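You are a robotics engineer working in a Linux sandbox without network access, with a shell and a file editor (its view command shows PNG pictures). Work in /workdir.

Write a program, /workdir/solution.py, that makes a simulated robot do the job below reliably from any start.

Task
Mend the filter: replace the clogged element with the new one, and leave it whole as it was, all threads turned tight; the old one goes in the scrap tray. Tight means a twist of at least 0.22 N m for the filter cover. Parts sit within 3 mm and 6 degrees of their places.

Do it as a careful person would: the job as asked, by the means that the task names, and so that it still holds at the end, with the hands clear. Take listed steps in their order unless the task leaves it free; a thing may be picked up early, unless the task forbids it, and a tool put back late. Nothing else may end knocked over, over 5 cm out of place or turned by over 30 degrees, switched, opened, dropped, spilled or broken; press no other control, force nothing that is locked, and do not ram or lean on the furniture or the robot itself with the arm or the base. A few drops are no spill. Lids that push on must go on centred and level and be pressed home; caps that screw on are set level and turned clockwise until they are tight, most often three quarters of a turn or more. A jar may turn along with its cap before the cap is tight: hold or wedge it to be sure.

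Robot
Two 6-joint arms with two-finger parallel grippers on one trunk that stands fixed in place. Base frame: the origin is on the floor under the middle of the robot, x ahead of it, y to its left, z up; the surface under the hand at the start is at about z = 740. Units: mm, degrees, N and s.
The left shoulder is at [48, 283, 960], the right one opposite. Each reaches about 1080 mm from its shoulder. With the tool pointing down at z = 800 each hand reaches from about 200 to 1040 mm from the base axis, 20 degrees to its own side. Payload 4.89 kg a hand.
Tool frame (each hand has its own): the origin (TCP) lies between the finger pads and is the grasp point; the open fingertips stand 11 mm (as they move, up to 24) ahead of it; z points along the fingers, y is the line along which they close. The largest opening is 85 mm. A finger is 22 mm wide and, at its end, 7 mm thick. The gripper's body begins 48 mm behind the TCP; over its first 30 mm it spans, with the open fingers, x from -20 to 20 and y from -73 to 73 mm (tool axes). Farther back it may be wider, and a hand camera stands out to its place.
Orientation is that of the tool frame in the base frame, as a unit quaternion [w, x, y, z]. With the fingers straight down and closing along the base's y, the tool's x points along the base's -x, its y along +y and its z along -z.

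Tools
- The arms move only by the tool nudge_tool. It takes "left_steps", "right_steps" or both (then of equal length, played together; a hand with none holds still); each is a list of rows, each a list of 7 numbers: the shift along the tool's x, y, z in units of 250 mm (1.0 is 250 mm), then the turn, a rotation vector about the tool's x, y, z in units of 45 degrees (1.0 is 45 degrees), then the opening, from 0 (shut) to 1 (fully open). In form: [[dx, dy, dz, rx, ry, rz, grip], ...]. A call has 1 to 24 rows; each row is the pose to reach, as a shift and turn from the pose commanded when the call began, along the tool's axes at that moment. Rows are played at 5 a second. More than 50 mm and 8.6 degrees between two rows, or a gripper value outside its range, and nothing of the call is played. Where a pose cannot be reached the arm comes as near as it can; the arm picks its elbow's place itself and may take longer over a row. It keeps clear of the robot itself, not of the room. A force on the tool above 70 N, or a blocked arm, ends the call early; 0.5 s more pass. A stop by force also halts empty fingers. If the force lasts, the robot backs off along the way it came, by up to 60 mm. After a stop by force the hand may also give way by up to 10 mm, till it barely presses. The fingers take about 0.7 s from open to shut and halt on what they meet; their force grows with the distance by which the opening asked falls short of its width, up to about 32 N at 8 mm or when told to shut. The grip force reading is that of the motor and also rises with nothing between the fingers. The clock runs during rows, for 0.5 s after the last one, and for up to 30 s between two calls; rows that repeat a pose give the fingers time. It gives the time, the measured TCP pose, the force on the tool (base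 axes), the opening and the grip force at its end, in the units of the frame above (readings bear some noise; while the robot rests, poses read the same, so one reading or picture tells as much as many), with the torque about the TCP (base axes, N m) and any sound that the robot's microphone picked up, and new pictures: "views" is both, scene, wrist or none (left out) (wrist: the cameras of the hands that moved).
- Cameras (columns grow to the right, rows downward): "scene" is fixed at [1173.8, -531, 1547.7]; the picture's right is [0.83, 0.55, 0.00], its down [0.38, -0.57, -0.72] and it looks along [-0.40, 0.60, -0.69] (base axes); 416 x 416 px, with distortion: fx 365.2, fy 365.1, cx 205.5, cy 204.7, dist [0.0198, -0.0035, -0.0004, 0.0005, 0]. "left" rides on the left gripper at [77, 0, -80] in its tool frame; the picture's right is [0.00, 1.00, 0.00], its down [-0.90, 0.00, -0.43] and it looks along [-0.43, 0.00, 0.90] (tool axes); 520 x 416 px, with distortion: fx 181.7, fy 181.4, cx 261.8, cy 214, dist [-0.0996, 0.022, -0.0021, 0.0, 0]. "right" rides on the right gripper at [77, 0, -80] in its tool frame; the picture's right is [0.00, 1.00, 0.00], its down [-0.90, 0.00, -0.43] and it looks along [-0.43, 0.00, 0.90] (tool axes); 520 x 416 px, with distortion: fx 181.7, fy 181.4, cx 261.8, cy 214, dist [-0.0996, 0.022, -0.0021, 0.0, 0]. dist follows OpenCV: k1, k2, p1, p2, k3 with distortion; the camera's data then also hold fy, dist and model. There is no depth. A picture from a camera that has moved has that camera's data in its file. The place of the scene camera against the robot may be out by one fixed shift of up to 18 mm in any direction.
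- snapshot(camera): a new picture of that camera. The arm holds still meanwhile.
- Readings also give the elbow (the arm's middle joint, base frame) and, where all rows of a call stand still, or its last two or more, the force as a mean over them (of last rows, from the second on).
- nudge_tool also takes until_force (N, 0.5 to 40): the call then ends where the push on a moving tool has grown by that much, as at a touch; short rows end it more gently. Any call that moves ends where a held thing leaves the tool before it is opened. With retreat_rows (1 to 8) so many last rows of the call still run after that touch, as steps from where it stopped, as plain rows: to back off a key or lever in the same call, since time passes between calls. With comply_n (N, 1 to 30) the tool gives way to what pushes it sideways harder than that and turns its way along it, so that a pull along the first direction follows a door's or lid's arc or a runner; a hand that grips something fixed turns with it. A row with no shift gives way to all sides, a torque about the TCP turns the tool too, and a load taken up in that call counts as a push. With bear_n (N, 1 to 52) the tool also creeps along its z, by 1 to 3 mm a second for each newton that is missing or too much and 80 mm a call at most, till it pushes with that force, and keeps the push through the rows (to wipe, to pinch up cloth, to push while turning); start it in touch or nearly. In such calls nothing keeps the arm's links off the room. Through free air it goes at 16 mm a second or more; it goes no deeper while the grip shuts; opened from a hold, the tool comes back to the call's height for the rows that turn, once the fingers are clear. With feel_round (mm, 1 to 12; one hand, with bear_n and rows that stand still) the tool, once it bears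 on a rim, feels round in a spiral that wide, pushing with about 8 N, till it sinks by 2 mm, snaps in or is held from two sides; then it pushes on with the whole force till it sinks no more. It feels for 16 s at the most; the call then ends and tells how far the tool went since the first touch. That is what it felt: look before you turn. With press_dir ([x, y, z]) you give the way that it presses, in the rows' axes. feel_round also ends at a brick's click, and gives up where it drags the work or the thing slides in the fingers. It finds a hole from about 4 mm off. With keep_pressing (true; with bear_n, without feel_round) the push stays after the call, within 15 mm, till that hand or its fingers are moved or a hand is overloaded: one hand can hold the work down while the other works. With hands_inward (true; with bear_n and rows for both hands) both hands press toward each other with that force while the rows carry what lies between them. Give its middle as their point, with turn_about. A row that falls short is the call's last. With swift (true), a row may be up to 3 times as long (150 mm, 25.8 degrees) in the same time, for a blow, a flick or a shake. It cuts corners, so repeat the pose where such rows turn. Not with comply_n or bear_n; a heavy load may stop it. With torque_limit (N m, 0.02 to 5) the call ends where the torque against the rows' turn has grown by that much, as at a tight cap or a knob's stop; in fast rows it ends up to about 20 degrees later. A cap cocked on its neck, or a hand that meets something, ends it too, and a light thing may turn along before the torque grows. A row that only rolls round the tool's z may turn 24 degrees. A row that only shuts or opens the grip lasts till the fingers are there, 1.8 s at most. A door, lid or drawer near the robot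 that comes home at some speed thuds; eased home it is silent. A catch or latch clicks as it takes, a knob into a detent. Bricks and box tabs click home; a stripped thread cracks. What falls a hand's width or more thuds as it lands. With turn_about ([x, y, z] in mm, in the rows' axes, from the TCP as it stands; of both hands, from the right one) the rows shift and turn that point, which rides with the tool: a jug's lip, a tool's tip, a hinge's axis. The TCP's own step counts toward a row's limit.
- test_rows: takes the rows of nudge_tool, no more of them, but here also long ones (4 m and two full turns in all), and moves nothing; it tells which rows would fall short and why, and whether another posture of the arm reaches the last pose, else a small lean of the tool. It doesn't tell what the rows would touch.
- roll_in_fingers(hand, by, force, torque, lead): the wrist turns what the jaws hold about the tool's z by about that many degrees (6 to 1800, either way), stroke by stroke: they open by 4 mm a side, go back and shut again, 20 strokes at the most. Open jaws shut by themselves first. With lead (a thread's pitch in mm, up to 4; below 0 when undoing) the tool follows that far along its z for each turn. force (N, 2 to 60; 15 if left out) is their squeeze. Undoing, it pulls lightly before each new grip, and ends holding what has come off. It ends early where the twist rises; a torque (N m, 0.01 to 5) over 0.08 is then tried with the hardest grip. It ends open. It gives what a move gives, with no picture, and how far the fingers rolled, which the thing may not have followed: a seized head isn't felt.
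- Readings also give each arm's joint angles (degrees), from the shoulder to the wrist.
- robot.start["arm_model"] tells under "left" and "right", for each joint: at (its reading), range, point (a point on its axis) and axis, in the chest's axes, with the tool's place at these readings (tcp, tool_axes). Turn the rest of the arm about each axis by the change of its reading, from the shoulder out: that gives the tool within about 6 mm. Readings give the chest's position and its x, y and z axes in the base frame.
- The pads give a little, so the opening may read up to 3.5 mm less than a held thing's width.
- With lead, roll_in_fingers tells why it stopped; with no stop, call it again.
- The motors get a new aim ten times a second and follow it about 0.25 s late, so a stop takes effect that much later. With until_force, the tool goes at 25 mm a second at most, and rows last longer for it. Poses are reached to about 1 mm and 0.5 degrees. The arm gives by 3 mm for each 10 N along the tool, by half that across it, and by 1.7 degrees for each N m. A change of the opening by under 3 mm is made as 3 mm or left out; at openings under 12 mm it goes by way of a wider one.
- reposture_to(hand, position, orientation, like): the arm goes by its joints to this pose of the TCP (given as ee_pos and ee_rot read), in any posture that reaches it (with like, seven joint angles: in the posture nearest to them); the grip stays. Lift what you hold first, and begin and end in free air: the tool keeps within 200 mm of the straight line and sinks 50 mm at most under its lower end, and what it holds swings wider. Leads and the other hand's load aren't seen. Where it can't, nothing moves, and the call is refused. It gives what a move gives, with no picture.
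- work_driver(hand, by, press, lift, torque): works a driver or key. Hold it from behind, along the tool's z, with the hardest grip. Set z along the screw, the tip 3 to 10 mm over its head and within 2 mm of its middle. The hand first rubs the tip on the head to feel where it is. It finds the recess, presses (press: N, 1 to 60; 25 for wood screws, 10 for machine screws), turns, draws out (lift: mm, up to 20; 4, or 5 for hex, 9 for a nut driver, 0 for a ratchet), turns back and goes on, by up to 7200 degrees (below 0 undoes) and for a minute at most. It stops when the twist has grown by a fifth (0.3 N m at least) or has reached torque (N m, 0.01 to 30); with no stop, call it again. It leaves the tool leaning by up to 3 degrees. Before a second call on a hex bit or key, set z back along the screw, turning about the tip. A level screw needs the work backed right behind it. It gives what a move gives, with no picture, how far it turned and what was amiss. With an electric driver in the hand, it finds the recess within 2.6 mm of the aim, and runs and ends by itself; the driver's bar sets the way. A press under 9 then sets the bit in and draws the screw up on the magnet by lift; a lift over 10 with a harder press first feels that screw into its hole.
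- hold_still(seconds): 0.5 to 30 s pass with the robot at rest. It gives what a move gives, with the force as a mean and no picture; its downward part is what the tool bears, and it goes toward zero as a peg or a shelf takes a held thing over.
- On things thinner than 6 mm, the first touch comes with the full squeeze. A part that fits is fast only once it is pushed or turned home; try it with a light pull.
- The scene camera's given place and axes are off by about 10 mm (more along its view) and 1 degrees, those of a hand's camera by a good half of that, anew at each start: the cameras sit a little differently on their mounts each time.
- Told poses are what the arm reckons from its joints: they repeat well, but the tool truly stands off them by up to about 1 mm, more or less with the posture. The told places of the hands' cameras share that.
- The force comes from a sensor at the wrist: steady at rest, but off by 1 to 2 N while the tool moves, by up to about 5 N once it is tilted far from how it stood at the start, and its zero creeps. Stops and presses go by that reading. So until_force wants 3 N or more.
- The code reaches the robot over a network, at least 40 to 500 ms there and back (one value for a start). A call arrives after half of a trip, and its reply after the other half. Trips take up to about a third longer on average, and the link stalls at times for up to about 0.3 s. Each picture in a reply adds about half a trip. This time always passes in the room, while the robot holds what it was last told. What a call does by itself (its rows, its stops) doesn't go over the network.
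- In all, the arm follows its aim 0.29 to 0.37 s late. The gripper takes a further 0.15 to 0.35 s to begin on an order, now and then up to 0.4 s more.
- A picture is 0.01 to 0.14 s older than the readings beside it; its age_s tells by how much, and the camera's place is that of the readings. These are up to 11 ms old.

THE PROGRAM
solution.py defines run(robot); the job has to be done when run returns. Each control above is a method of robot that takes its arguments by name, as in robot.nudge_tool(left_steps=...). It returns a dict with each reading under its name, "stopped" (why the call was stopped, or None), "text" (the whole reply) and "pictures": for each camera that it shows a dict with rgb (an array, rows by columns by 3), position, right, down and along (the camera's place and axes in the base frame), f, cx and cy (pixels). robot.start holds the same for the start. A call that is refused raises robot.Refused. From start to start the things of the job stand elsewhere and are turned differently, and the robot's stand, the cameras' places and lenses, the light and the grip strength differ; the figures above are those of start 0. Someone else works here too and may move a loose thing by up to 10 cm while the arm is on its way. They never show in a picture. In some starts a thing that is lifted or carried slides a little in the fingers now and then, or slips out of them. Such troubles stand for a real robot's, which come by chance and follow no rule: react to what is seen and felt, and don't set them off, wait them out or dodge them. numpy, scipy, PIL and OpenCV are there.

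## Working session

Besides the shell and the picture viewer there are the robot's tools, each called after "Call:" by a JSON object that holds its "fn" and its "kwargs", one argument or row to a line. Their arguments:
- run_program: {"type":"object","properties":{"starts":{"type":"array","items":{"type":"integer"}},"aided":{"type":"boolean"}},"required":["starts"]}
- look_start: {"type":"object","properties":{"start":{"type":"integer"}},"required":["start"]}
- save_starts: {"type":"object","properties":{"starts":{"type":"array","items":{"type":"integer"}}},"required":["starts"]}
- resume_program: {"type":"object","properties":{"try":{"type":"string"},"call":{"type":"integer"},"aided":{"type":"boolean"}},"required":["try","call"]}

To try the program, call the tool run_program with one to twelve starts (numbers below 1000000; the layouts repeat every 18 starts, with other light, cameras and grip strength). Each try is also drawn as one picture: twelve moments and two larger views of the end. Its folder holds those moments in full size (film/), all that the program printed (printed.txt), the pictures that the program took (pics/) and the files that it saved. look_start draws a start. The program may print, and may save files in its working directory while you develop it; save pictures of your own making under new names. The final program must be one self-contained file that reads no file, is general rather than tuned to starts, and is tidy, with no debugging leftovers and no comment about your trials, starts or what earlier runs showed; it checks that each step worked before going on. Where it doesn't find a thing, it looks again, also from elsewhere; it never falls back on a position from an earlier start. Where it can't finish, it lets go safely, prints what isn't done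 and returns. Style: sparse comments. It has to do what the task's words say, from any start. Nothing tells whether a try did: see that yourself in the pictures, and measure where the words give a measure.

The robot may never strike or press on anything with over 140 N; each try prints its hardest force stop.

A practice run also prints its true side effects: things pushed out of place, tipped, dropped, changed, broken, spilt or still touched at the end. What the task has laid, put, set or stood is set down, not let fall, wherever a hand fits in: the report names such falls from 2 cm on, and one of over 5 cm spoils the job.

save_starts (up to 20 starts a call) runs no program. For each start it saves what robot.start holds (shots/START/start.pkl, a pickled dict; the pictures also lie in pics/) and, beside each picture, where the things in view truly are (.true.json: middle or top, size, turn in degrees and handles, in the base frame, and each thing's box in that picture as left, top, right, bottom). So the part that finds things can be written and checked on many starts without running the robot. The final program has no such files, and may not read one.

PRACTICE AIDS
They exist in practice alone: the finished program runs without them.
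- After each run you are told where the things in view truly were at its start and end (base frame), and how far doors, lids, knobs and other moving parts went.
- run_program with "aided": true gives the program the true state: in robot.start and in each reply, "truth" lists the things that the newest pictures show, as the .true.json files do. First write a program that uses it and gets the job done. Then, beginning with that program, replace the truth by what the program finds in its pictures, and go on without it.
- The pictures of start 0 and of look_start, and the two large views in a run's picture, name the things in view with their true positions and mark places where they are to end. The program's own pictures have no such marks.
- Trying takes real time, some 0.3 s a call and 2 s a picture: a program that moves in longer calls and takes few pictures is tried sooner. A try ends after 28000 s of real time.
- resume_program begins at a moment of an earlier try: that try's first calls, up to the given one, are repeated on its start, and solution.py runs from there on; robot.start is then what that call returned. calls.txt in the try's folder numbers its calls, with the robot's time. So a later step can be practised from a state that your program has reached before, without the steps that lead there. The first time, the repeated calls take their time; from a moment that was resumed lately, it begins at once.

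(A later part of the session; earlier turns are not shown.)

```bash
cd /workdir; cat dev/src/20_arm.py dev/src/30_hand.py
```

```text
# ---------------------------------------------------------------- reach and clearance

class Arm:
    """Closed-form kinematics of one arm, elbow up."""

    def __init__(self, start, side):
        model = start['arm_model'][side]
        point = np.array(model['point']) + start['chest position']
        across = np.array(model['axis'][1])
        self.base, self.range = point[0], np.array(model['range'])[[0, 1, 3, 4, 5, 6]]
        self.sign = 1.0 if side == 'right' else -1.0
        span = lambda i, j: np.linalg.norm(np.cross(point[j] - point[i], across))
        offset = lambda i: abs((point[i] - point[0]) @ across)
        self.upper, self.fore = span(1, 3), span(3, 4)
        self.shifts = offset(1), offset(4), offset(5)
        tcp = np.array(model['tcp']) + start['chest position']
        self.wrist = (tcp - point[5]) @ np.array(model['axis'][5]) * -self.sign
        self.tool = abs((tcp - point[5]) @ np.array(model['axis'][6]))

    def solve(self, poses):
        """Joint angles, whether they are within reach, and the arm's corner points."""
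        axes = tool_axes(poses)
        x, z = axes[..., 0], axes[..., 2]
        last = poses[:, :3] - self.tool * z
        rel = last - self.base
        swing = heading(rel) - self.sign * np.degrees(np.arcsin(np.clip(self.shifts[2] / np.hypot(rel[:, 0], rel[:, 1]), 0, 1)))
        out, inward = direction(swing), direction(swing + 90.0 * self.sign)
        link = unit(np.cross(z, inward)) * self.sign
        middle = last - self.wrist * link
        r, h = ((middle - self.base) * out).sum(1), middle[:, 2] - self.base[2]
        cosine = (r * r + h * h - self.upper ** 2 - self.fore ** 2) / (2 * self.upper * self.fore)
        bend = np.arccos(np.clip(cosine, -1, 1))
        lift = np.degrees(np.arctan2(r, h) - np.arctan2(self.fore * np.sin(bend), self.upper + self.fore * np.cos(bend)))
        pitch = np.degrees(np.arctan2((link * out).sum(1), link[:, 2]))
        tilt = np.degrees(np.arccos(np.clip((z * inward).sum(1), -1, 1)))
        roll = np.degrees(np.arctan2((np.cross(x, link) * z).sum(1), -(x * link).sum(1))) * self.sign
        joints = np.stack([swing * self.sign, lift, np.degrees(bend), lift + np.degrees(bend) - pitch + 90.0, tilt, roll], 1)
        ok = ((joints > self.range[:, 0] + 4) & (joints < self.range[:, 1] - 4)).all(1)
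        ok &= (joints[:, 2] > 14) & (np.abs(tilt - 90) < 65) & (r > 200)
        elbow = self.base + self.upper * direction(swing, lift)
        corners = [self.base + self.shifts[0] * inward, elbow + self.shifts[0] * inward, elbow + self.shifts[1] * inward,
                   middle - (self.shifts[2] - self.shifts[1]) * inward, middle, last, poses[:, :3] - 110.0 * z]
        return joints, ok, corners

    @staticmethod
    def balls(corners):
        points, radii = [], []
        for a, b, count, radius in zip(corners, corners[1:], (12, 4, 16, 5, 4, 5), (54, 60, 41, 44, 44, 42)):
            points.append(a[:, None] + np.linspace(0, 1, count)[:, None] * (b - a)[:, None])
            radii += [radius] * count
        return np.concatenate(points, 1), np.array(radii, float)


def gripper_balls(width):
    tip, balls = tip_reach(width), []
    for side in (-1, 1):
        balls += [(x, side * (width / 2 + 3.5), tip - 3.5 - back, 3.5) for x in (-7.5, 0, 7.5) for back in (0, 10, 20, 30)]
        balls += [(0, side * (width / 2 + 13), tip - 46, 13), (0, side * max(45, width / 2 + 13), -64, 19), (0, side * 22, -72, 22)]
    balls += [(0, 0, -72, 22), (82, 0, -91, 27), (50, 0, -110, 18)]
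    balls = np.array(balls, float)
    return balls[:, :3], balls[:, 3]


def clearance(arm, room, poses, width, load=(), skip=()):
    """For each pose: the room left round the arm and camera, and round the fingers and their load. Negative if out of reach."""
    poses = np.atleast_2d(poses)
    _, ok, corners = arm.solve(poses)
    arm_room, hand_room = np.full(len(poses), -99.0), np.full(len(poses), -99.0)
    if not ok.any():
        return arm_room, hand_room
    links, link_radii = arm.balls([c[ok] for c in corners])
    gaps = np.minimum(room.gap(links), links[..., 2] - TABLE)
    # Behind the leaflet's foot stand things that are not looked at: the links keep over them.
    behind = against(room.leaflet, links)[..., 1] > -20
    gaps = (np.where(behind, np.minimum(gaps, links[..., 2] - TABLE - 112), gaps) - link_radii).min(1)
    points, radii = gripper_balls(width)
    count = len(points)
    for name, pose in load:
        skin = PARTS[name].outline() @ frame_of(pose.axis).T + pose.centre
        points, radii = np.vstack([points, skin]), np.concatenate([radii, np.zeros(len(skin))])
    world = np.einsum('nij,kj->nki', tool_axes(poses[ok]), points) + poses[ok, None, :3]
    near = room.gap(world, skip) - radii
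    bulky = np.flatnonzero(radii[:count] > 15)
    arm_room[ok] = np.minimum(gaps, np.minimum(near[:, bulky], world[:, bulky, 2] - TABLE - radii[bulky]).min(1) + 3)
    hand_room[ok] = near.min(1)
    return arm_room, hand_room


def densify(corners, step, turn=8.0):
    poses = [corners[0]]
    for a, b in zip(corners, corners[1:]):
        count = int(np.ceil(max(np.linalg.norm((b - a)[:3]) / step, np.linalg.norm((b - a)[3:]) / turn, 1e-6)))
        poses += list(a + (b - a) * np.linspace(0, 1, count + 1)[1:, None])
    return np.array(poses)


def raised(pose, by):
    return pose + np.array([0, 0, by, 0, 0])


def route(arm, room, start, goal, width, load=()):
    """Corners of a short way with room to spare, or None."""
    def length(way):
        steps = np.diff(way, axis=0)
        return np.linalg.norm(steps[:, :3], axis=1).sum() + 0.5 * np.abs(steps[:, 3:]).sum() + 20 * len(way)

    low = max(start[2], goal[2])
    ways = [[start, goal]]
    for height in [low] + list(np.arange(low + 15, 1130, 20)):
        over_start, over_goal = raised(start, height - start[2]), raised(goal, height - goal[2])
        ways += [[start, over_start, goal], [start, over_goal, goal], [start, over_start, over_goal, goal]]
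    rng = np.random.default_rng(0)
    for _ in range(500):
        vias = [start + (goal - start) * share + rng.normal(size=5) * [70, 70, 50, 10, 0] * rng.uniform(0.3, 1.6)
                for share in np.sort(rng.uniform(-0.1, 1.1, rng.integers(1, 3)))]
        for via in vias:
            via[2] = max(via[2], min(start[2], goal[2])) + rng.uniform(0, 60)
            via[4] *= rng.integers(0, 2)
        ways.append([start, *vias, goal])
    ends = np.array(clearance(arm, room, np.array([start, goal]), width, load))
    ways = sorted((np.array(way) for way in ways), key=length)
    for margins in ((22, 14), (10, 6)):
        for way in ways:
            poses = densify(way, 12.0, 6.0)
            joints, ok, _ = arm.solve(poses)
            if not ok[1:].all() or np.abs(np.diff(joints, axis=0)).max() > 40:
                continue
            # Near a tight end the margin only has to grow from what it is there.
            rel = poses[:, None, :3] - [start[:3], goal[:3]]
            away = np.maximum(np.hypot(rel[..., 0], rel[..., 1]), np.abs(rel[..., 2]) - 45)
            need = np.minimum(np.array(margins)[:, None], (ends[:, None, :] - 0.5 + 0.15 * away).min(2))
            if (np.array(clearance(arm, room, poses, width, load)) >= need)[:, 1:].all():
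                return way
    return None


# ---------------------------------------------------------------- moving a hand

class Hand:
    def __init__(self, job, side):
        self.job, self.side = job, side
        self.arm = Arm(job.robot.start, side)
        self.opening = 85.0
        self.load = []
        self.home = np.array([470.0, -470.0 * self.arm.sign, 1120.0, 0.0, 0.0])

    def read(self, key):
        return np.array(self.job.reply[self.side + '_' + key], float)

    @property
    def axes(self):
        return Rotation.from_quat(np.roll(self.read('ee_rot'), -1)).as_matrix()

    @property
    def pose(self):
        axes, joints = self.axes, self.read('joint angles')
        yaw, about = heading(axes[:, 1]) - 90.0, self.arm.sign * (joints[0] - joints[6])
        lean = np.degrees(np.arctan2(axes[:, 2] @ direction(yaw), -axes[2, 2]))
        return np.array([*self.read('ee_pos'), about + wrap(yaw - about), lean])

    @property
    def width(self):
        return float(self.read('width'))

    def facing(self, point):
        """The yaw that puts the wrist's roll in the middle of its range."""
        rel = np.asarray(point)[..., :2] - self.arm.base[:2]
        return heading(rel) - self.arm.sign * np.degrees(np.arcsin(self.arm.shifts[2] / np.linalg.norm(rel, axis=-1)))

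    def play(self, rows, **options):
        """Rows of (shift in mm, turn in degrees). Tells whether a touch or a twist ended them."""
        steps = [[float(v) for v in (*np.divide(row[:3], 250), *np.divide(row[3:], 45), self.opening / 85)] for row in rows]
        try:
            self.job.reply = self.job.robot.nudge_tool(**{self.side + '_steps': steps}, **options)
        except self.job.robot.Refused as error:
            raise Failed(f'a move was refused ({error})')
        stop = self.job.reply['stopped'] or ''
        if self.load and ('left the tool' in stop or self.opening == 0 and self.width < PARTS[self.load[0][0]].width - 6):
            raise Dropped()
        if stop and 'asked' not in stop and 'left the tool' not in stop:
            raise Bumped(stop)
        return bool(stop)

    def follow(self, corners, step=40.0, **options):
        poses, last = [], self.pose
        for corner in corners:
            poses += [last] * bool(poses) + list(densify([last, corner], step)[1:])
            last = corner
        while poses:
            batch, poses = np.array(poses[:21]), poses[21:]
            axes = self.axes
            turns = Rotation.from_matrix(axes.T @ tool_axes(batch)).as_rotvec(degrees=True)
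            if self.play(np.hstack([(batch[:, :3] - self.read('ee_pos')) @ axes, turns]), **options):
                return True
        return False

    def settle(self, pose):
        for _ in range(3):
            miss = np.abs(self.pose - pose)
            if np.hypot(*miss[:2]) < 0.4 and miss[2] < 0.7 and miss[3:].max() < 0.4:
                return
            self.follow([pose])

    def go(self, goal):
        """To a pose, round whatever is in the way."""
        way = route(self.arm, self.job.room, self.pose, goal, self.width if self.load else self.opening, self.load)
        if way is None:
            raise Bumped(f'no free way for the {self.side} hand')
        self.follow(way[1:], 22.0 if self.load else 40.0)
        if np.abs(self.pose - goal).max() > 5:
            raise Bumped(f'the {self.side} hand fell short')

    def rise(self, by):
        self.follow([raised(np.append(self.pose[:4], round(self.pose[4])), by)], 15.0)

    def grip(self, opening):
        self.opening = opening
        if opening > 0:
            self.load = []
        self.play([np.zeros(6)])
        for _ in range(3):
            if (self.width > opening - 4) if opening else self.read('grasp_force') > 12:
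                break
            self.play([np.zeros(6)] * 2)

    def roll(self, angle, advance=0.0, step=8.0, **options):
        count = int(np.ceil(abs(angle) / step))
        return self.play(np.linspace(0, 1, count + 1)[1:, None] * [0, 0, advance, 0, 0, angle], **options)

    def feel(self):
        """Force and torque, averaged at rest."""
        self.job.reply = self.job.robot.hold_still(seconds=0.5)
        return self.read('mean force'), self.read('ft_torque')

    def in_hand(self, pose):
        flat = np.array([1.0, 0.0, 1.0])
        return Pose((pose.centre - self.read('ee_pos')) @ self.axes * flat, pose.axis @ self.axes * flat)

    def in_room(self, pose):
        return Pose(self.axes @ pose.centre + self.read('ee_pos'), self.axes @ pose.axis)
```

```bash
cd /workdir; cat dev/src/40_plan.py dev/src/60_job.py dev/aided.py dev/aided_run.py
```

```text
# ---------------------------------------------------------------- choosing grips

LEANS = np.array([0, 10, -10, 20, -20, 30, -30, 35, -40, -50, -55, -60], float)
ROLLS = np.arange(-165.0, 166.0, 15.0)


class Goals:
    """Where a part may be set down: rows of (x, y, cost), on a ground, at a tilt, and perhaps with its axis heading one way."""

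    def __init__(self, spots, ground=TABLE, tilt=0.0, headings=None, floor=None, lift=12.0):
        self.spots, self.ground, self.tilt, self.headings = np.reshape(spots, (-1, 3)), ground, tilt, headings
        self.floor, self.lift = ground + 2 if floor is None else floor, lift


class Move:
    def __init__(self, cost, hand, pick, hover, lift, opening, place, goals):
        self.cost, self.hand, self.opening, self.goals = cost, hand, opening, goals
        self.pick, self.hover, self.lift, self.place = pick, hover, lift, place


def holding(held, centres, yaws, lean):
    """Poses of the hand that put the middle of a held part at these centres."""
    poses = np.column_stack([centres, yaws, np.full(len(yaws), lean)])
    poses[:, :3] -= tool_axes(poses) @ held.centre
    return poses


def grasp(part, tilt, lean, ends):
    """The part as it lies in the hand. Its tilt counts toward the hand's yaw; ends are (room under its middle, tilt, lean)."""
    angle = np.radians(-tilt - lean)
    axis, along = np.array([np.sin(angle), 0.0, -np.cos(angle)]), part.grip * np.cos(angle)
    depth = min([part.depth] + [(under + along * np.cos(np.radians(t)) - 11 * abs(np.sin(np.radians(l)))) / np.cos(np.radians(l))
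                                for under, t, l in ends])
    return Pose((tip_reach(part.width) - depth) * UP - along * axis, axis) if depth > -1.5 else None


def comfort(hand, room, poses, height, width, load=(), skip=()):
    """Cost of the upright stretch over each pose: infinite where something is in the way."""
    rooms = np.full((2, len(poses)), 1e3)
    for share in (0.0, 1.0, 0.5):
        alive = (rooms[0] > 6) & (rooms[1] > 0.7)
        if alive.any():
            rooms[:, alive] = np.minimum(rooms[:, alive], clearance(hand.arm, room, raised(poses[alive], share * height), width, load, skip))
    cost = 4 * np.maximum(0, 30 - rooms[0]) + 4 * np.maximum(0, 14 - rooms[1]) + 0.15 * np.abs(poses[:, 3] - hand.facing(poses))
    return np.where((rooms[0] > 6) & (rooms[1] > 0.7), cost, np.inf)


def plan_move(room, name, pose, goals, hands, leans=LEANS, seated=False, riders=()):
    """The easiest way for one hand to take a part and set it on one of the goals, or None."""
    part, best = PARTS[name], None
    plumb = min(pose.tilt, 180 - pose.tilt) < 4
    fixed = ('filter',) + tuple(n for n in room.parts if room.holds(n))
    skip = (name, *riders)
    under = pose.centre[2] - TABLE - part.floor if seated else part.height(pose.tilt) - 2
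    foot = pose.centre[2] - part.height(pose.tilt)
    top = pose.centre[2] + part.height(180 - pose.tilt) + 14 * len(riders)
    lift = TABLE + part.mouth + 5 - foot if seated else 10.0
    middle = goals.ground + part.height(goals.tilt)
    for lean, hand, sign in itertools.product(leans, hands, (1,) if pose.tilt < 4 else (1, -1)):
        tilt = sign * (180.0 * round(pose.tilt / 180) if plumb else pose.tilt)
        for end_tilt in {goals.tilt, -goals.tilt}:
            end_lean = lean + tilt - end_tilt
            cost = 1.5 * (abs(lean) + abs(end_lean)) + 2 * (max(0, lean - 25) + max(0, end_lean - 25)) + 15 * hands.index(hand)
            if not LEANS.min() - 3 <= end_lean <= LEANS.max() + 3 or best and cost > best.cost:
                continue
            held = grasp(part, tilt, lean, [(under, tilt, lean), (middle - goals.floor, end_tilt, end_lean)])
            if held is None:
                continue
            ahead = hand.facing(pose.centre)
            yaws = ahead + ROLLS if plumb else np.array([ahead + wrap(heading(sign * pose.axis) - ahead)])
            picks = holding(held, np.tile(pose.centre, (len(yaws), 1)), yaws, lean)
            lowest = picks[0, 2] - tip_reach(part.width) * np.cos(np.radians(lean)) - 11 * abs(np.sin(np.radians(lean)))
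            hover = max(top + 14 - lowest, lift)
            for opening in (min(85.0, part.width + 26.0), part.width + 12.0):
                pick_cost = comfort(hand, room, picks, hover, opening, skip=skip + (fixed if seated else ())) + 30 * (opening < part.width + 20)
                if np.isfinite(pick_cost).any():
                    break
            else:
                continue
            spots = goals.spots
            if goals.headings is None:
                spots = np.repeat(spots, len(ROLLS[1::2]), 0)
                end_yaws = hand.facing(spots) + np.tile(ROLLS[1::2], len(goals.spots))
            else:
                end_yaws = hand.facing(spots) + wrap(goals.headings + 180 * (end_tilt < 0) - hand.facing(spots))
            places = holding(held, np.column_stack([spots[:, :2], np.full(len(spots), middle)]), end_yaws, end_lean)
            into_filter = goals.ground > TABLE + 20
            place_cost = spots[:, 2] + comfort(hand, room, places, max(goals.lift, 45.0), min(85.0, part.width + 18.0),
                                               [(name, held)], skip + (fixed if into_filter else ()))
            total = cost + pick_cost[:, None] + place_cost + 0.2 * np.abs(picks[:, None, 3] - places[:, 3])
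            i, j = np.unravel_index(np.argmin(total), total.shape)
            if np.isfinite(total[i, j]) and (best is None or total[i, j] < best.cost):
                best = Move(total[i, j], hand, picks[i], hover, lift, opening, places[j], goals)
                best.held, best.spot = held, spots[j]
    return best


# ---------------------------------------------------------------- the job

PITCH = 2.0
TIGHT = 0.36
STACK = ('old element', 'new element', 'valve', 'spring', 'cover')


class Job(Eyes):
    def __init__(self, robot):
        self.robot, self.reply = robot, robot.start
        self.room = Room()
        self.hands = [Hand(self, side) for side in SIDES]
        self.main = None
        self.flats = 0.0
        self.loose = self.tight = False
        Eyes.__init__(self)

    def other(self, hand):
        return self.hands[1 - self.hands.index(hand)]

    def use(self, hand):
        idle = self.other(hand)
        if np.abs(idle.pose - idle.home).max() > 20:
            idle.go(idle.home)
        return hand

    def in_tray(self, name):
        p = against(self.room.tray, self.room.parts[name].centre)
        return bool((np.abs(p[:2]) < TRAY[:2] - 15).all() and p[2] < TRAY_FLOOR + PARTS[name].half + 4)

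    def on_filter(self, name):
        centre = self.room.parts[name].centre
        return np.linalg.norm(centre[:2] - self.room.filter[:2]) < 25 and centre[2] > TABLE + 55

    def riders(self, name):
        valve, spring = self.room.parts.get('valve'), self.room.parts.get('spring')
        riding = name == 'valve' and spring is not None and valve.tilt < 20 and np.linalg.norm(spring.centre - valve.centre - 16 * valve.axis) < 5
        return ('spring',) if riding else ()

    # ---- carrying

    def free_spots(self, name, near, pitch=30.0):
        """Bare places on the table in front of the leaflet, as rows of (x, y, cost), nearest first."""
        offsets = np.arange(-540.0, 541.0, pitch)
        points = np.array([at(self.room.filter[:2] + [a, b], TABLE + 5) for a in offsets for b in offsets])
        points = points[against(self.room.leaflet, points)[:, 1] < -40]
        skip = (name, *self.riders(name))
        gap = self.room.gap(points, skip) - PARTS[name].radius
        others = [np.linalg.norm(points - p.centre, axis=1) for n, p in self.room.parts.items() if n not in skip] + [np.full(len(points), 999.0)]
        cost = 0.5 * np.linalg.norm(points[:, :2] - near[:2], axis=1) + 2 * np.maximum(0, 45 - gap) + np.maximum(0, 120 - np.min(others, 0))
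        keep = (gap > 18) & self.bare(points, skip)
        spots = np.column_stack([points[:, :2], cost])[keep]
        return spots[np.argsort(spots[:, 2])]

    def ready_spots(self, name, spots):
        """Those spots from which the main hand can take the standing part with its fingers straight down."""
        part = PARTS[name]
        held = grasp(part, 0.0, 0.0, [(part.seat - part.floor, 0.0, 0.0)])
        spots = spots[np.linalg.norm(spots[:, :2] - self.main.arm.base[:2], axis=1) < self.main.arm.upper + self.main.arm.fore + 80][:60]
        centres = np.column_stack([spots[:, :2], np.full(len(spots), TABLE + part.half)])
        cost = np.min([comfort(self.main, self.room, holding(held, centres, self.main.facing(centres) + roll, 0.0), 50.0,
                               min(85.0, part.width + 26.0), skip=(name, *self.riders(name))) for roll in (-90, -45, 0, 45, 90)], 0)
        return (spots + np.outer(cost, [0, 0, 1]))[np.isfinite(cost)] if np.isfinite(cost).any() else spots[:0]

    def plan(self, name, goals, hands=None, leans=LEANS, pose=None):
        if not len(goals.spots):
            return None
        riders = self.riders(name)
        seated = pose is None and self.on_filter(name) and self.room.parts[name].tilt < 12
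        return plan_move(self.room, name, pose or self.room.parts[name], goals, hands or [self.main, self.other(self.main)],
                         leans[np.abs(leans) <= 20] if riders else leans, seated, riders)

    def take(self, name, planner):
        """Go over a part, look at it again, grip it and lift it. Gives the move, or None if it has to be planned anew."""
        for _ in range(4):
            move = planner()
            if move is None:
                return None
            hand = self.use(move.hand)
            if abs(hand.opening - move.opening) > 3:
                hand.grip(move.opening)
            hand.go(raised(move.pick, move.hover))
            before = self.room.parts[name]
            pose = self.inspect(hand, name)
            if pose is None:
                return None
            if np.linalg.norm(pose.centre - before.centre) < 6 and pose.axis @ before.axis > 0.99:
                break
        else:
            return None
        riders = self.riders(name)
        yaw = move.pick[3]
        if 4 < pose.tilt < 176:
            yaw += wrap(heading(pose.axis) - heading(before.axis))
        pick = holding(move.held, pose.centre[None], [yaw], move.pick[4])[0]
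        hand.settle(raised(pick, move.hover))
        if hand.follow([pick], 5.0, until_force=7):
            raise Bumped(f'a finger met something on the way down to the {name}')
        hand.settle(pick)
        hand.grip(0)
        if abs(hand.width - PARTS[name].width) > 4.5:
            raise Bumped(f'the fingers shut to {hand.width} mm on the {name}')
        hand.load = [(name, hand.in_hand(pose))]
        hand.load += [(n, Pose(hand.load[0][1].centre + 16 * hand.load[0][1].axis, hand.load[0][1].axis)) for n in riders]
        self.note_grip(hand)
        for n, _ in hand.load:
            del self.room.parts[n]
        if move.lift > 12 and hand.follow([raised(pick, 8.0)], 2.0, until_force=15):
            raise Bumped(f'the {name} is stuck')
        hand.follow([raised(pick, move.lift)], 12.0)
        return move

    def release(self, hand, rise):
        load = [(name, hand.in_room(pose)) for name, pose in hand.load]
        hand.grip(min(85.0, PARTS[load[0][0]].width + 18.0))
        self.room.parts.update(load)
        hand.rise(rise)

    def set_down(self, name, move):
        hand, goals = move.hand, move.goals
        hand.go(raised(move.place, goals.lift))
        if not hand.follow([raised(move.place, -12.0)], 2.5, until_force=3.5):
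            raise Bumped(f'nothing under the {name}')
        if hand.pose[2] > move.place[2] + goals.lift - 1.5 and goals.lift > 20:
            raise Bumped(f'something under the {name}')
        self.release(hand, move.hover)
        self.inspect(hand, name)

    def shift(self, name, planner):
        move = self.take(name, planner)
        if move:
            self.set_down(name, move)
        return move

    def way_up(self, name, spots, pose, steps):
        """The first of at most so many moves that leave a part standing."""
        part = PARTS[name]
        if steps == 1:
            return self.plan(name, Goals(spots[::max(1, len(spots) // 24)]), pose=pose)
        now = pose or self.room.parts[name]
        roomy = spots[self.room.gap(np.column_stack([spots[:, :2], np.full(len(spots), TABLE + 5)]), (name,)) > 75]
        for tilt in [t for t in part.rests[1:] if -100 < t - now.tilt < 25]:
            for spot, way in itertools.product(roomy[::max(1, len(roomy) // 14)], np.arange(0.0, 360.0 if tilt < 180 else 1.0, 45.0)):
                there = Pose(at(spot, TABLE + part.height(tilt)), direction(way, tilt))
                move = self.plan(name, Goals(spot, tilt=tilt, headings=np.array([way])), pose=pose)
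                if move and self.way_up(name, spots, there, steps - 1):
                    return move
        return None

    def bring_near(self, name):
        """One move toward having the part stand within easy reach of the main hand."""
        def planner():
            pose = self.room.parts[name]
            move = self.plan(name, Goals(self.ready_spots(name, self.free_spots(name, self.room.filter))[:30]))
            spots = self.free_spots(name, pose.centre)[:200]
            if pose.tilt < 20:
                return move or self.plan(name, Goals(self.ready_spots(name, spots)))
            for steps in (1, 2, 3):
                move = move or self.way_up(name, spots, None, steps)
            return move

        if not self.shift(name, planner) and name in self.room.parts:
            raise Bumped(f'no way to take the {name}')

    def scrap(self):
        name = 'old element'

        def planner():
            offsets = np.array([(a, b, 0) for a in (-30, -15, 0, 15, 30) for b in (-12, 0, 12)], float)
            spots = np.column_stack([placed(self.room.tray, offsets)[:, :2], 2 * np.linalg.norm(offsets, axis=1)])
            if self.room.parts[name].tilt < 45 or self.room.parts[name].tilt > 135:
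                return self.plan(name, Goals(spots, TABLE + TRAY_FLOOR, 180.0 * (self.room.parts[name].tilt > 90), lift=36.0))
            spots = np.repeat(spots[4:11:3], 2, 0)
            return self.plan(name, Goals(spots, TABLE + TRAY_FLOOR, 90.0, self.room.tray[2] + np.tile([0.0, 180.0], 3), lift=36.0))

        move = self.take(name, planner)
        if move is None:
            if name in self.room.parts:
                self.bring_near(name)
            return
        before = self.room.tray.copy()
        move.hand.go(raised(move.place, move.goals.lift))
        self.find_tray(move.hand)
        move.place[:2] += placed(self.room.tray, against(before, at(move.spot, TABLE)))[:2] - move.spot[:2]
        self.set_down(name, move)

    # ---- putting back

    def install(self, name):
        part, hand = PARTS[name], self.main
        goals = Goals([[*self.room.filter[:2], 0]], TABLE + part.seat - part.half, floor=TABLE + part.floor,
                      lift=part.mouth + 5 - part.seat + part.half)
        move = self.take(name, lambda: self.plan(name, goals, [hand], np.zeros(1)) if self.room.parts[name].tilt < 4 else None)
        if move is None:
            if name in self.room.parts:
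                self.bring_near(name)
            return
        hand.go(raised(move.place, goals.lift))
        seat = self.room.seat(name).centre + 6.0 * UP * (name == 'cover')
        for offset in (0, 0, 1.5, -1.5, 3, -3):
            self.check_grip(hand)
            held = hand.load[0][1]
            lean = -np.degrees(np.arctan2(held.axis[0], -held.axis[2]))
            pose = holding(held, (seat + offset * direction(move.place[3]))[None], move.place[3:4], lean)[0]
            over = raised(pose, part.mouth + 4 + TABLE - seat[2] + part.half)
            hand.follow([over], 5.0)
            hand.settle(over)
            hand.follow([raised(pose, -5.0)], 3.0, until_force=3.5)
            left = hand.pose[2] - pose[2]
            print(name, 'left', left)
            if left < 2.5:
                break
            hand.follow([over], 5.0)
        else:
            raise Bumped(f'the {name} does not go in')
        if name == 'cover':
            self.start_thread(hand)
        else:
            self.release(hand, move.hover)
            self.inspect(hand, name)

    # ---- the thread

    def grip_cover(self, height, roll):
        """Grip the cover on the filter across two flats, with the wrist rolled about so far. Gives the twist read before."""
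        hand = self.use(self.main)
        yaw = hand.facing(self.room.filter) + roll
        yaw += (self.flats - yaw + 15) % 30 - 15
        pose = np.array([*self.room.filter[:2], TABLE + PARTS['cover'].seat + height + tip_reach(58), yaw, 0.0])
        if hand.opening < 85:
            hand.grip(85.0)
        if np.linalg.norm(hand.pose[:3] - pose[:3]) > 10:
            hand.go(raised(pose, 42.0))
            if hand.follow([pose], 5.0, until_force=7):
                raise Bumped('a finger met the cover')
        elif abs(hand.pose[3] - yaw) > 2:
            hand.roll(hand.pose[3] - yaw, step=23.0)
        hand.settle(pose)
        rest = hand.feel()
        hand.grip(0)
        if abs(hand.width - 58.5) > 4:
            raise Bumped(f'the fingers shut to {hand.width} mm on the cover')
        return rest

    def turn_cover(self, angle, **options):
        """Clockwise by this angle, following the thread. Gives the angle made and whether the twist ended it."""
        hand, start, stopped = self.main, self.main.pose[3], False
        for share in np.diff(np.linspace(0, angle, 1 + int(np.ceil(abs(angle) / 190)))):
            stopped = stopped or hand.roll(share, share / 360 * PITCH, **options)
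        self.flats += hand.pose[3] - start
        return start - hand.pose[3], stopped

    def comes_free(self, rest):
        hand, before = self.main, self.main.pose[2]
        hand.play([[0, 0, -z, 0, 0, 0] for z in (1, 2, 3, 3, 3)])
        free = hand.pose[2] - before > 2 and hand.feel()[0][2] - rest[0][2] > -3
        hand.play([[0, 0, z, 0, 0, 0] for z in (1, 2, 3)])
        return free

    def unscrew(self):
        turned = 0.0
        for _ in range(10):
            rest = self.grip_cover(min(turned / 360 * PITCH, 6.0), -135.0)
            turned -= self.turn_cover(-270.0)[0]
            if self.comes_free(rest):
                self.main.grip(85.0)
                self.room.parts['cover'] = Pose(self.room.seat('cover').centre + 6 * UP)
                self.loose = True
                return
        raise Failed('the cover does not come off')

    def start_thread(self, hand):
        hand.load = []
        self.room.parts['cover'] = Pose(self.room.seat('cover').centre + 6 * UP)
        self.flats = hand.pose[3]
        turned = 0.0
        for _ in range(8):
            rest = self.grip_cover(max(6.0 - turned / 360 * PITCH, 0.0), 135.0)
            if turned == 0:
                hand.play([[0, 0, 0.8, 0, 0, 0], [0, 0, 1.5, 0, 0, 0]])
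            angle, stopped = self.turn_cover(270.0, torque_limit=0.2)
            turned += angle
            if stopped:
                break
        for _ in range(14):
            hand.roll(2.5)
            twist = hand.feel()[1][2] - rest[1][2]
            if twist > TIGHT:
                break
        hand.grip(85.0)
        hand.rise(45.0)
        self.room.parts['cover'] = self.room.seat('cover')
        self.tight = True

    # ---- the order of work

    def step(self):
        """Do the next thing. Gives False when nothing is left."""
        parts = self.room.parts
        lost = [name for name in STACK if name not in parts]
        if lost:
            self.search(lost)
        elif not self.loose:
            self.unscrew()
        elif not self.in_tray('old element'):
            above = [name for name in ('cover', 'valve', 'spring') if self.on_filter(name)]
            self.bring_near(above[0]) if above else self.scrap()
        elif not self.tight:
            self.install(next((name for name in STACK[1:-1] if not self.room.holds(name)), 'cover'))
        else:
            return False
        return True

    def mend(self):
        self.survey()
        for _ in range(40):
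            try:
                if not self.step():
                    break
            except Dropped:
                hand = next(hand for hand in self.hands if hand.load)
                print('dropped', hand.load[0][0])
                hand.load = []
                return
        for hand in self.hands:
            hand.go(hand.home)


import pickle
np.set_printoptions(precision=1, suppress=True, linewidth=160)
TRUE = {'cover': 'filter cover', 'valve': 'bypass valve', 'spring': 'hold-down spring', 'old element': 'clogged element', 'new element': 'new element'}
LOG = []
class Eyes:
    def __init__(self): self.T = {t['name']: t for t in self.robot.start['truth']}
    def snap(self, cam, tag, hand=None):
        r = self.robot.snapshot(camera=cam)
        T = {t['name']: t for t in r['truth']}
        self.T.update(T)
        LOG.append(dict(tag=tag, cam=cam, pic=r['pictures'][cam], truth=T, reply={k: v for k, v in self.reply.items() if k not in ('pictures', 'truth', 'text')},
                        load=[(n, p.centre, p.axis) for n, p in hand.load] if hand else []))
        return T
    def survey(self):
        T, r = self.T, self.room
        r.filter = np.array([*T['filter cover']['centre'][:2], 90.])
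        t = T['scrap tray']; r.tray = np.array([*t.get('centre', t.get('top'))[:2], t['yaw']])
        t = T['leaflet']; r.leaflet = np.array([*(np.array(t['centre']) - 96.5 * direction(t['yaw'] + 90.))[:2], t['yaw']])
        r.parts['new element'] = Pose(T['new element']['centre'])
        for n in ('cover', 'valve', 'spring', 'old element'): r.parts[n] = r.seat(n)
        self.main = min(self.hands, key=lambda h: np.linalg.norm(h.arm.base[:2] - r.filter[:2]))
        for h in self.hands: h.follow([np.array([*h.pose[:2], 1110, 0, 0])])
        for h in (self.other(self.main), self.main):
            self.use(h)
            def reach(p):
                while not h.arm.solve(p[None])[1][0] or clearance(h.arm, r, p, 85)[0][0] < 10: p = p + [*(10 * unit(h.arm.base[:2] - p[:2])), 0, 0, 0]
                return p
            h.go(reach(np.array([r.filter[0] - 60, r.filter[1] - 130 * h.arm.sign, 1070, 0, 0]))); self.snap(h.side, 'over')
            for roll in ((-120, 120, 0) if h is self.main else (-60, 30)):
                p = reach(np.array([*r.filter[:2], 915, h.facing(r.filter) + roll, 0]))
                h.go(p); self.snap(h.side, 'calib')
    def inspect(self, hand, name):
        T = self.snap(hand.side, 'see:' + name, hand)
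        for n in [name] + ['spring'] * (name == 'valve'):
            if TRUE[n] in T: self.room.parts[n] = Pose(T[TRUE[n]]['centre'])
        return self.room.parts[name]
    def note_grip(self, hand): self.snap(hand.side, 'held:' + hand.load[0][0], hand)
    def check_grip(self, hand):
        T = self.snap(hand.side, 'carried:' + hand.load[0][0], hand); t = T[TRUE[hand.load[0][0]]]
        print('carried', hand.in_hand(Pose(t['centre'])).centre - hand.load[0][1].centre, t['tilt'])
    def find_tray(self, hand): self.snap(hand.side, 'tray', hand)
    def bare(self, points, skip): return (np.abs(points[:, 1] - self.room.filter[1]) < 450) & (points[:, 0] < self.room.filter[0] + 170)


def run(robot):
    job = Job(robot)
    try:
        job.mend()
        job.snap('scene', 'end')
    finally:
        pickle.dump(dict(start={k: v for k, v in robot.start.items()}, log=LOG), open('log.pkl', 'wb'))
```

```bash
cd /workdir; cat dev/src/45_view.py dev/src/47_find.py
```

```text
# ---------------------------------------------------------------- pictures

# How each material looks beside the table's wood: redness, blueness and log brightness, then their spreads.
LOOKS = {
    'wood': ((0.02, -0.02, -0.2), (0.05, 0.07, 0.5)),
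    'red': ((1.1, 0.07, -0.4), (0.3, 0.1, 0.45)),
    'blue': ((-0.36, 1.0, -0.1), (0.1, 0.25, 0.5)),
    'brass': ((0.1, -0.25, -0.2), (0.2, 0.2, 0.5)),
    'steel': ((-0.14, 0.29, 0.15), (0.08, 0.08, 0.45)),
    'metal': ((-0.18, 0.26, -0.15), (0.08, 0.11, 0.35)),
    'black': ((-0.12, 0.27, -0.65), (0.08, 0.1, 0.45)),
    'paper': ((0.03, -0.47, -0.65), (0.1, 0.14, 0.5)),
    'sludge': ((0.09, -0.05, -1.95), (0.11, 0.13, 0.4)),
    'hole': ((0.0, -0.05, -1.8), (0.15, 0.3, 0.55)),
    'wire': ((-0.12, 0.24, -0.25), (0.07, 0.1, 0.55)),
    'print': ((-0.14, 0.27, 0.65), (0.06, 0.06, 0.3)),
    'any': ((0.0, 0.1, -0.3), (0.4, 0.4, 1.0)),
}
LOOK = {name: index for index, name in enumerate(LOOKS)}


def gripper_shape(width):
    tip, half = tip_reach(width), width / 2
    solids = [block((-38, 38), (-42, 42), (-150, -62), 'any')]
    for side in (1, -1):
        for profile, thick in (([(half - 0.5, tip - 42), (half + 15, tip - 42), (half + 9, tip + 1.5), (half - 0.5, tip + 1.5)], 12.5),
                               ([(5, -75), (76, -75), (76, -55), (half + 26, tip - 34), (half - 3, tip - 34)], 20)):
            solids.append(Prism((np.array(profile) * [side, 1])[::side], -thick, thick, 'any'))
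    return Thing(solids)


class Top:
    """The table's top as a grid of 10 mm cells: where wood was seen, and how far in from its rim each cell is."""

    def __init__(self):
        self.cells = np.stack(np.meshgrid(np.arange(100.0, 1500, 10), np.arange(-1000.0, 1000, 10), TABLE, indexing='ij'), -1)[:, :, 0]
        self.wood = np.zeros(self.cells.shape[:2], np.uint8)
        self.inward = np.full(self.wood.shape, 1e3)

    def see(self, view):
        pixels = view.pixels(self.cells)
        wood = view.inside(pixels) & (sample(view.wood.astype(np.float32), pixels) > 0.5)
        self.wood |= cv2.medianBlur(wood.astype(np.uint8), 3)
        broad = cv2.morphologyEx(self.wood, cv2.MORPH_OPEN, np.ones((9, 9)))
        pieces = cv2.findContours(broad, cv2.RETR_EXTERNAL, cv2.CHAIN_APPROX_SIMPLE)[0]
        if pieces:
            hull = cv2.fillConvexPoly(np.zeros_like(self.wood), cv2.convexHull(max(pieces, key=cv2.contourArea)), 1)
            self.inward = 10 * cv2.distanceTransform(hull, cv2.DIST_L2, 3)

    def cell(self, points):
        index = np.clip(np.round((points[..., :2] - self.cells[0, 0, :2]) / 10), 0, np.array(self.wood.shape) - 1).astype(int)
        return index[..., 0], index[..., 1]

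    def holds(self, points, margin=0.0):
        return self.inward[self.cell(points)] > margin

    def bare(self, points):
        return (cv2.blur(self.wood.astype(np.float32), (7, 7))[self.cell(points)] > 0.85) & self.holds(points, 120)


class View:
    """A picture with its camera. The mount is the camera's shift and turn from where it is told to be."""

    def __init__(self, picture, mount, top, tool=None, width=85.0):
        self.picture, self.mount, self.top, self.tool, self.gripper = picture, mount, top, tool, gripper_shape(width)
        self.told = np.column_stack([picture[key] for key in ('right', 'down', 'along')])
        self.focal, self.middle = np.array([picture['f'], picture.get('fy', picture['f'])]), np.array([picture['cx'], picture['cy']])
        self.dist = np.array(picture.get('dist', np.zeros(5)), float)
        rgb = np.asarray(picture['rgb'], np.float32)
        self.shape = np.array(rgb.shape[1::-1])
        self.beside_wood = rgb / self.wood_colour(rgb)
        soft = cv2.GaussianBlur(self.beside_wood, (0, 0), 0.9)
        level = soft.mean(2) + 0.06
        tints = (soft[..., ::2] - soft[..., 1:2]) / level[..., None]
        self.wood = (np.abs(tints).max(2) < 0.11) & (level > 0.42)
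        wood = self.wood.astype(np.float32)
        light = (cv2.GaussianBlur(level * wood, (0, 0), 22) + 0.05) / (cv2.GaussianBlur(wood, (0, 0), 22) + 0.05)
        self.tones = np.dstack([tints, np.log(level / light)])

    def wood_colour(self, rgb):
        """The commonest of the browner colours where the view meets the middle of the table."""
        pixels = pixel_grid(self, (0, 0), self.shape * [1, 0.65], 3).reshape(-1, 2)
        rays = self.rays(pixels)
        places = self.eye + rays * (TABLE - self.eye[2]) / np.minimum(rays[:, 2:], -1e-3)
        middle = (np.abs(places[:, :2] - [780, 0]) < [350, 480]).all(1)
        colours = cv2.blur(rgb, (3, 3))[pixels[:, 1], pixels[:, 0]][middle | (middle.sum() < 1500)] + 1
        colours = colours[(colours[:, 0] < 2 * colours[:, 1]) & (colours[:, 1] > 0.5 * np.median(colours[:, 1]))]
        blue = colours[:, 2] / colours[:, 1]
        colours = colours[np.abs(blue - np.percentile(blue, 20)) < 0.06]
        return (np.median(colours / colours[:, 1:2], 0) * np.median(colours[:, 1])).astype(np.float32)

    @property
    def eye(self):
        return self.picture['position'] + self.told @ self.mount[:3]

    @property
    def axes(self):
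        return self.told @ cv2.Rodrigues(np.radians(self.mount[3:]))[0]

    def pixels(self, points):
        seen = (points - self.eye) @ self.axes
        flat = np.clip(seen[..., :2] / np.maximum(seen[..., 2:], 1e-3), -3, 3)
        k1, k2, p1, p2, k3 = self.dist
        r2 = (flat * flat).sum(-1, keepdims=True)
        bent = flat * (1 + r2 * (k1 + r2 * (k2 + r2 * k3)) + 2 * (flat @ [p2, p1])[..., None]) + r2 * [p2, p1]
        return bent * self.focal + self.middle

    def rays(self, pixels):
        lens = np.array([[self.focal[0], 0, self.middle[0]], [0, self.focal[1], self.middle[1]], [0, 0, 1]])
        flat = cv2.undistortPointsIter(np.reshape(pixels, (-1, 1, 2)).astype(float), lens, self.dist, None, None, (1, 20, 0))[:, 0]
        return unit(np.column_stack([flat, np.ones(len(flat))]) @ self.axes.T)

    def inside(self, pixels, margin=0):
        return ((pixels >= margin) & (pixels <= self.shape - 1 - margin)).all(-1)

    def behind(self, room, rays):
        """Depth and look of what the rays meet among the table, the known things and the gripper."""
        depth = (TABLE - self.eye[2]) / np.minimum(rays[:, 2], -1e-3)
        look = np.where(self.top.holds(self.eye + rays * depth[:, None], 55), LOOK['wood'], LOOK['any'])
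        shapes = [(THINGS[name], pose) for name, pose in room.items()] + [(self.gripper, self.tool)] * (self.tool is not None)
        for thing, pose in shapes:
            close = np.flatnonzero(np.linalg.norm(np.cross(rays, pose.centre - self.eye), axis=1) < thing.size)
            if len(close):
                near, its = thing.cast(pose.local(self.eye), rays[close] @ pose.frame)
                first = near < depth[close]
                depth[close[first]], look[close[first]] = near[first], its[first]
        return depth, look

    def gains(self, pixels, known):
        """For each pixel and look, from -1 to 1: how much better that look explains it than the known one."""
        means, spreads = np.array(list(LOOKS.values())).transpose(1, 0, 2)
        tones = self.tones[pixels[:, 1], pixels[:, 0], None]
        fits = np.maximum(-0.5 * (((tones - means) / spreads) ** 2).sum(2) - np.log(spreads).sum(1), -1.0)
        # Nothing counts in favour off the table, nor in front of the leaflet with its pictures of the parts.
        gains = np.where(known[:, None] >= LOOK['print'], np.minimum(fits - fits.max(1, keepdims=True) + 2, 0),
                         fits - fits[np.arange(len(known)), known, None])
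        return np.clip(gains / 3, -1, 1) * (np.arange(len(LOOKS)) != LOOK['any'])


def pixel_grid(view, low, high, step):
    low, high = np.maximum(low, 0), np.minimum(high, view.shape - 1)
    return np.stack(np.meshgrid(*(np.arange(a, b, step) for a, b in zip(low, high))), -1).round().astype(int)


def sample(image, pixels):
    grid = np.asarray(pixels, np.float32)
    return cv2.remap(image, grid[..., 0], grid[..., 1], cv2.INTER_LINEAR, borderMode=cv2.BORDER_REPLICATE)


def outline(view, room, name, reach):
    """Seen points of a thing's outline in its own frame, their normals in the picture, and where along these an edge lies."""
    pose = room[name]
    points, runs = (np.vstack(both) for both in zip(*(solid.edges(pose.local(view.eye)) for solid in THINGS[name].sharp)))
    world = pose.world(points)
    pixels = view.pixels(world)
    normals = unit((view.pixels(pose.world(points + 0.1 * runs)) - pixels)[:, ::-1] * [1, -1])
    distance = np.linalg.norm(world - view.eye, axis=1)
    seen = view.inside(pixels, reach + 2) & (view.behind(room, unit(world - view.eye))[0] > distance - 0.3)
    if seen.sum() < 6:
        return np.zeros((0, 3)), np.zeros((0, 2)), np.zeros(0)
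    points, pixels, normals, distance = points[seen], pixels[seen], normals[seen], distance[seen]
    # An edge is of use where the model has different looks on its two sides, and the fingers are on neither.
    (near_a, look_a), (near_b, look_b) = (view.behind(room, view.rays(pixels + side * normals)) for side in (-0.15, 0.15))
    useful = (look_a != look_b) & (look_a != LOOK['any']) & (look_b != LOOK['any'])
    steps = np.arange(-reach - 1, reach + 1.1, 0.25)
    lines = pixels[:, None] + steps[:, None] * normals[:, None]
    soft = cv2.GaussianBlur(view.beside_wood, (0, 0), 0.6)
    colours = np.mean([sample(soft, lines + side * normals[:, None, ::-1] * [1, -1]) for side in (-1, 0, 1)], 0)
    change = colours[:, 4:] - colours[:, :-4]
    change = np.linalg.norm(change - 0.7 * change.mean(2, keepdims=True), axis=2)
    steps = steps[2:-2]
    peaks = (change[:, 1:-1] >= change[:, :-2]) & (change[:, 1:-1] > change[:, 2:])
    best = 1 + np.argmax(peaks * change[:, 1:-1] * np.exp(-0.5 * (steps[1:-1] / (0.7 * reach)) ** 2), 1)
    a, b, c = (change[np.arange(len(best)), best + k] for k in (-1, 0, 1))
    found = steps[best] + 0.25 * np.clip(0.5 * (a - c) / np.minimum(a - 2 * b + c, -1e-9), -1, 1)
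    useful &= (b >= a) & (b >= c) & (b > 0.025)
    return points[useful], normals[useful], ((pixels * normals).sum(1) + found)[useful]


def fit_edges(views, room, names, apply, spreads, reaches=(5, 3, 2, 1.5)):
    """Find the values with which apply lays the things' outlines on the edges in the views. Gives them and the edges' misses."""
    values, spreads = np.zeros(len(spreads)), np.array(spreads, float)
    for reach in reaches:
        apply(values)
        found = [(view, name, *outline(view, room, name, reach)) for view in views for name in names]

        def misses(trial):
            apply(trial)
            return np.concatenate([(view.pixels(room[name].world(points)) * normals).sum(1) - edge
                                   for view, name, points, normals, edge in found])

        for _ in range(4):
            now = misses(values)
            slopes = np.column_stack([(misses(values + 1e-2 * step) - now) / 1e-2 for step in np.eye(len(values))])
            weighted = slopes.T / (1 + (now / (0.25 * reach)) ** 2)
            values = values - np.linalg.solve(weighted @ slopes + np.diag(4 / spreads ** 2), weighted @ now + 4 * values / spreads ** 2)
    return values, misses(values)


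# ---------------------------------------------------------------- finding things

MARKS = {'leaflet': ['print'], 'filter': ['red'], 'tray': ['metal'], 'cover': ['black'], 'valve': ['blue'], 'spring': ['wire'],
         'old element': ['sludge', 'steel'], 'new element': ['paper', 'steel']}


class Patch:
    """The pixels round a place in one view, to try poses of a thing on."""

    def __init__(self, view, room, centre, radius, count=900):
        ring = view.pixels(centre + radius * np.vstack([np.eye(3), -np.eye(3), direction(np.arange(45, 360, 90))]))
        low, high = np.maximum(ring.min(0), 0), np.minimum(ring.max(0), view.shape)
        step = max(1.0, np.sqrt(np.prod(np.maximum(high - low, 1)) / count))
        pixels = pixel_grid(view, low, high, step).reshape(-1, 2)
        self.eye, self.rays = view.eye, view.rays(pixels) if len(pixels) else np.zeros((0, 3))
        self.depth, known = view.behind(room, self.rays)
        self.gains = view.gains(pixels, known)
        self.blind = known >= LOOK['print']
        self.area = (step * np.linalg.norm(centre - view.eye) / view.focal[0]) ** 2 * (self.rays @ view.axes[:, 2]) ** 3

    def score(self, thing, poses):
        """For each pose: the area that speaks for it less the area that speaks against it, and the area that can tell."""
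        depth, look = thing.cast(poses.local(self.eye)[:, None], self.rays @ poses.frame)
        shown = (depth < self.depth + 0.5) * self.area
        return np.array([(self.gains[np.arange(len(self.rays)), look] * shown).sum(1), shown @ ~self.blind])


def evidence(views, room, name, pose):
    """How well the views bear out a pose, from -1 to 1, and how much of the thing each of them shows."""
    thing = THINGS[name]
    one = Pose(pose.centre[None], pose.axis[None], pose.yaw[None])
    score, area = sum(Patch(view, room.without(name), pose.centre, 1.1 * thing.size).score(thing, one)[:, 0] for view in views)
    return score / max(area, 1.0), area / len(views) / np.prod(np.sort(thing.high - thing.low)[1:])


def marked(gains, name):
    return np.maximum(gains[:, [LOOK[look] for look in MARKS[name]]].max(1), 0)


def hints(view, room, name, count=3):
    """Places where the view has a spot of the thing's colour that nothing known accounts for."""
    grid = pixel_grid(view, (0, 0), view.shape, 2)
    pixels = grid.reshape(-1, 2)
    rays = view.rays(pixels)
    depth, known = view.behind(room, rays)
    places = view.eye + rays * depth[:, None]
    gains = marked(view.gains(pixels, known), name).reshape(grid.shape[:2]).astype(np.float32)
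    size = 0.22 * THINGS[name].size * view.focal[0] / (view.eye[2] - TABLE)
    spots = cv2.GaussianBlur(gains, (0, 0), size) - 0.8 * cv2.GaussianBlur(gains, (0, 0), 3 * size)
    peaks = (spots == cv2.dilate(spots, np.ones((2 * int(2 * size) + 1,) * 2))) & (spots > 0.08)
    best = np.argsort(-(spots * peaks).ravel())[:min(count, peaks.sum())]
    lift = {'leaflet': 110.0, 'filter': 0.0}.get(name, 0.45 * (THINGS[name].high - THINGS[name].low)[2])
    return [places[i] + rays[i] * lift / rays[i, 2] for i in best]


def descend(views, room, name, rows, reach, scale, rounds):
    """Improve rows of (x, y, z, tilt, heading) by trial. With no scale for z they rest on what lies under them."""
    thing, rng = THINGS[name], np.random.default_rng(0)
    patches = [Patch(view, room, np.median(rows[:, :3], 0), thing.size + reach) for view in views]
    for _ in range(rounds):
        if not scale[2]:
            rows[:, 2] = room.ground(rows) + thing.height(rows[:, 3]) if name in PARTS else TABLE
        scores = sum(patch.score(thing, pose_of(rows))[0] for patch in patches)
        top, scale = rows[np.argsort(-scores)[:8]], 0.62 * np.array(scale)
        rows = np.vstack([top, top[rng.integers(0, 8, 70)] + rng.normal(size=(70, 5)) * scale])
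    return scores.max(), rows


def pose_of(rows):
    return Pose(rows[..., :3], direction(rows[..., 4], rows[..., 3]), rows[..., 4])


def rest_near(views, room, name, near, spread):
    """For each way to rest, the pose near a place that the views bear out best: (score, pose), best first."""
    rng, room, found = np.random.default_rng(0), room.without(name), []
    for tilt in PARTS[name].rests if name in PARTS else (0,):
        count = 300 if tilt % 180 or name not in PARTS else 100
        headings = rng.uniform(30, 150, count) if name == 'leaflet' else rng.uniform(0, 360, count)
        rows = np.column_stack([near + rng.normal(size=(count, 3)) * spread, np.full(count, tilt), headings])
        rows = descend(views, room, name, rows, 1.5 * spread, [0.6 * spread, 0.6 * spread, 0, 0, 25], 3)[1]
        rows[8:24] = np.tile(rows[:8], (2, 1)) + np.outer(np.repeat([180 * (name != 'leaflet'), 0], 8), [0, 0, 0, 0, 1])
        score, rows = descend(views, room, name, rows, 0.4 * spread, [0.2 * spread, 0.2 * spread, 0, 0, 12], 4)
        found.append((score, pose_of(rows[0])))
    return sorted(found, key=lambda item: -item[0])


def spot(views, room, name):
    """Where a thing is that may be anywhere in the newest view, or None."""
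    found = [rest_near(views, room, name, near, 6 + 0.3 * THINGS[name].size)[0] for near in hints(views[-1], room, name)]
    for _, pose in sorted(found, key=lambda item: -item[0]):
        quality, shown = evidence(views, room, name, pose)
        if quality > 0.3 and shown > (0.3 if name in PARTS else 0.12) and stands_out(views[-1], room, name, pose):
            return pose
    return None


def coil_axis(views, centre):
    """The spring's axis: it runs across the lines of its coils in every view."""
    planes = np.zeros((3, 3))
    for view in views:
        middle = view.pixels(centre)
        radius = 9 * view.focal[0] / np.linalg.norm(centre - view.eye)
        pixels = pixel_grid(view, middle - radius, middle + radius, 1).reshape(-1, 2)
        pixels = pixels[np.linalg.norm(pixels - middle, axis=1) < radius]
        if len(pixels) > 20:
            grey = np.log(cv2.GaussianBlur(view.beside_wood.mean(2), (0, 0), 0.6) + 0.1)
            slopes = np.column_stack([cv2.Scharr(grey, -1, *order)[pixels[:, 1], pixels[:, 0]] for order in ((1, 0), (0, 1))])
            (weak, strong), ways = np.linalg.eigh(slopes.T @ slopes)
            normal = unit(np.cross(*view.rays(middle + np.outer([-1, 1], ways[:, 1]))))
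            planes += (strong - weak) / (strong + weak + 1e-9) * np.outer(normal, normal)
    choices = np.vstack([direction(np.arange(0.0, 180.0, 2.0)), UP])
    return choices[np.argmin(((choices @ planes) * choices).sum(1))]


def study(views, room, name, near):
    """The pose of a part from several close views, however it lies."""
    part, room, found = PARTS[name], room.without(name), []
    for _, rest in rest_near(views, room, name, near, 4 + 0.15 * part.size)[:3]:
        rows = np.tile([*rest.centre, rest.tilt, rest.yaw], (60, 1))
        rows[1:] += np.random.default_rng(0).normal(size=(59, 5)) * [2, 2, 3, 6, 6]
        pose = pose_of(descend(views, room, name, rows, 10, [2, 2, 2, 5, 5], 6)[1][0])
        if name == 'spring':
            pose, miss = Pose(pose.centre, coil_axis(views, pose.centre)), 0.0
        else:
            pose, miss = sharpen(views, Room(room, **{name: pose}), name, [3, 3, 3, 12, 12, 12], (5, 4, 3, 2))
        found.append((evidence(views, room, name, pose)[0] - miss, pose))
    pose = max(found, key=lambda item: item[0])[1]
    tilt = min(part.rests, key=lambda rest: abs(rest - pose.tilt))
    height = room.ground(pose.centre[None])[0] + part.height(tilt)
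    if abs(tilt - pose.tilt) < 60 / part.size ** 0.6 and abs(height - pose.centre[2]) < 3.5:
        pose = Pose(at(pose.centre, height), direction(heading(pose.axis), tilt))
    return pose


def stands_out(view, room, name, pose):
    """Whether the thing's colour ends at its outline, as that of the floor or a cabinet would not."""
    around = Patch(view, Room(room, **{name: pose}), pose.centre, 1.8 * THINGS[name].size + 10)
    return name == 'leaflet' or (marked(around.gains, name) > 0.5).mean() < 0.15


def sharpen(views, room, name, spreads, reaches=(4, 2.5, 1.5), frame=np.eye(3)):
    """Fit a thing's outline, shifting and turning it on the frame's axes by about the spreads. Gives its pose and the mean miss."""
    start, trial = room[name], Room(room)

    def apply(values):
        turn = cv2.Rodrigues(np.radians(frame @ values[3:]))[0]
        trial[name] = Pose(start.centre + frame @ values[:3], turn @ start.axis, start.yaw + (frame @ values[3:])[2])

    misses = fit_edges(views, trial, [name], apply, np.maximum(spreads, 1e-3), reaches)[1]
    return trial[name], np.append(np.minimum(np.abs(misses), 1), [1] * 3).mean()
```

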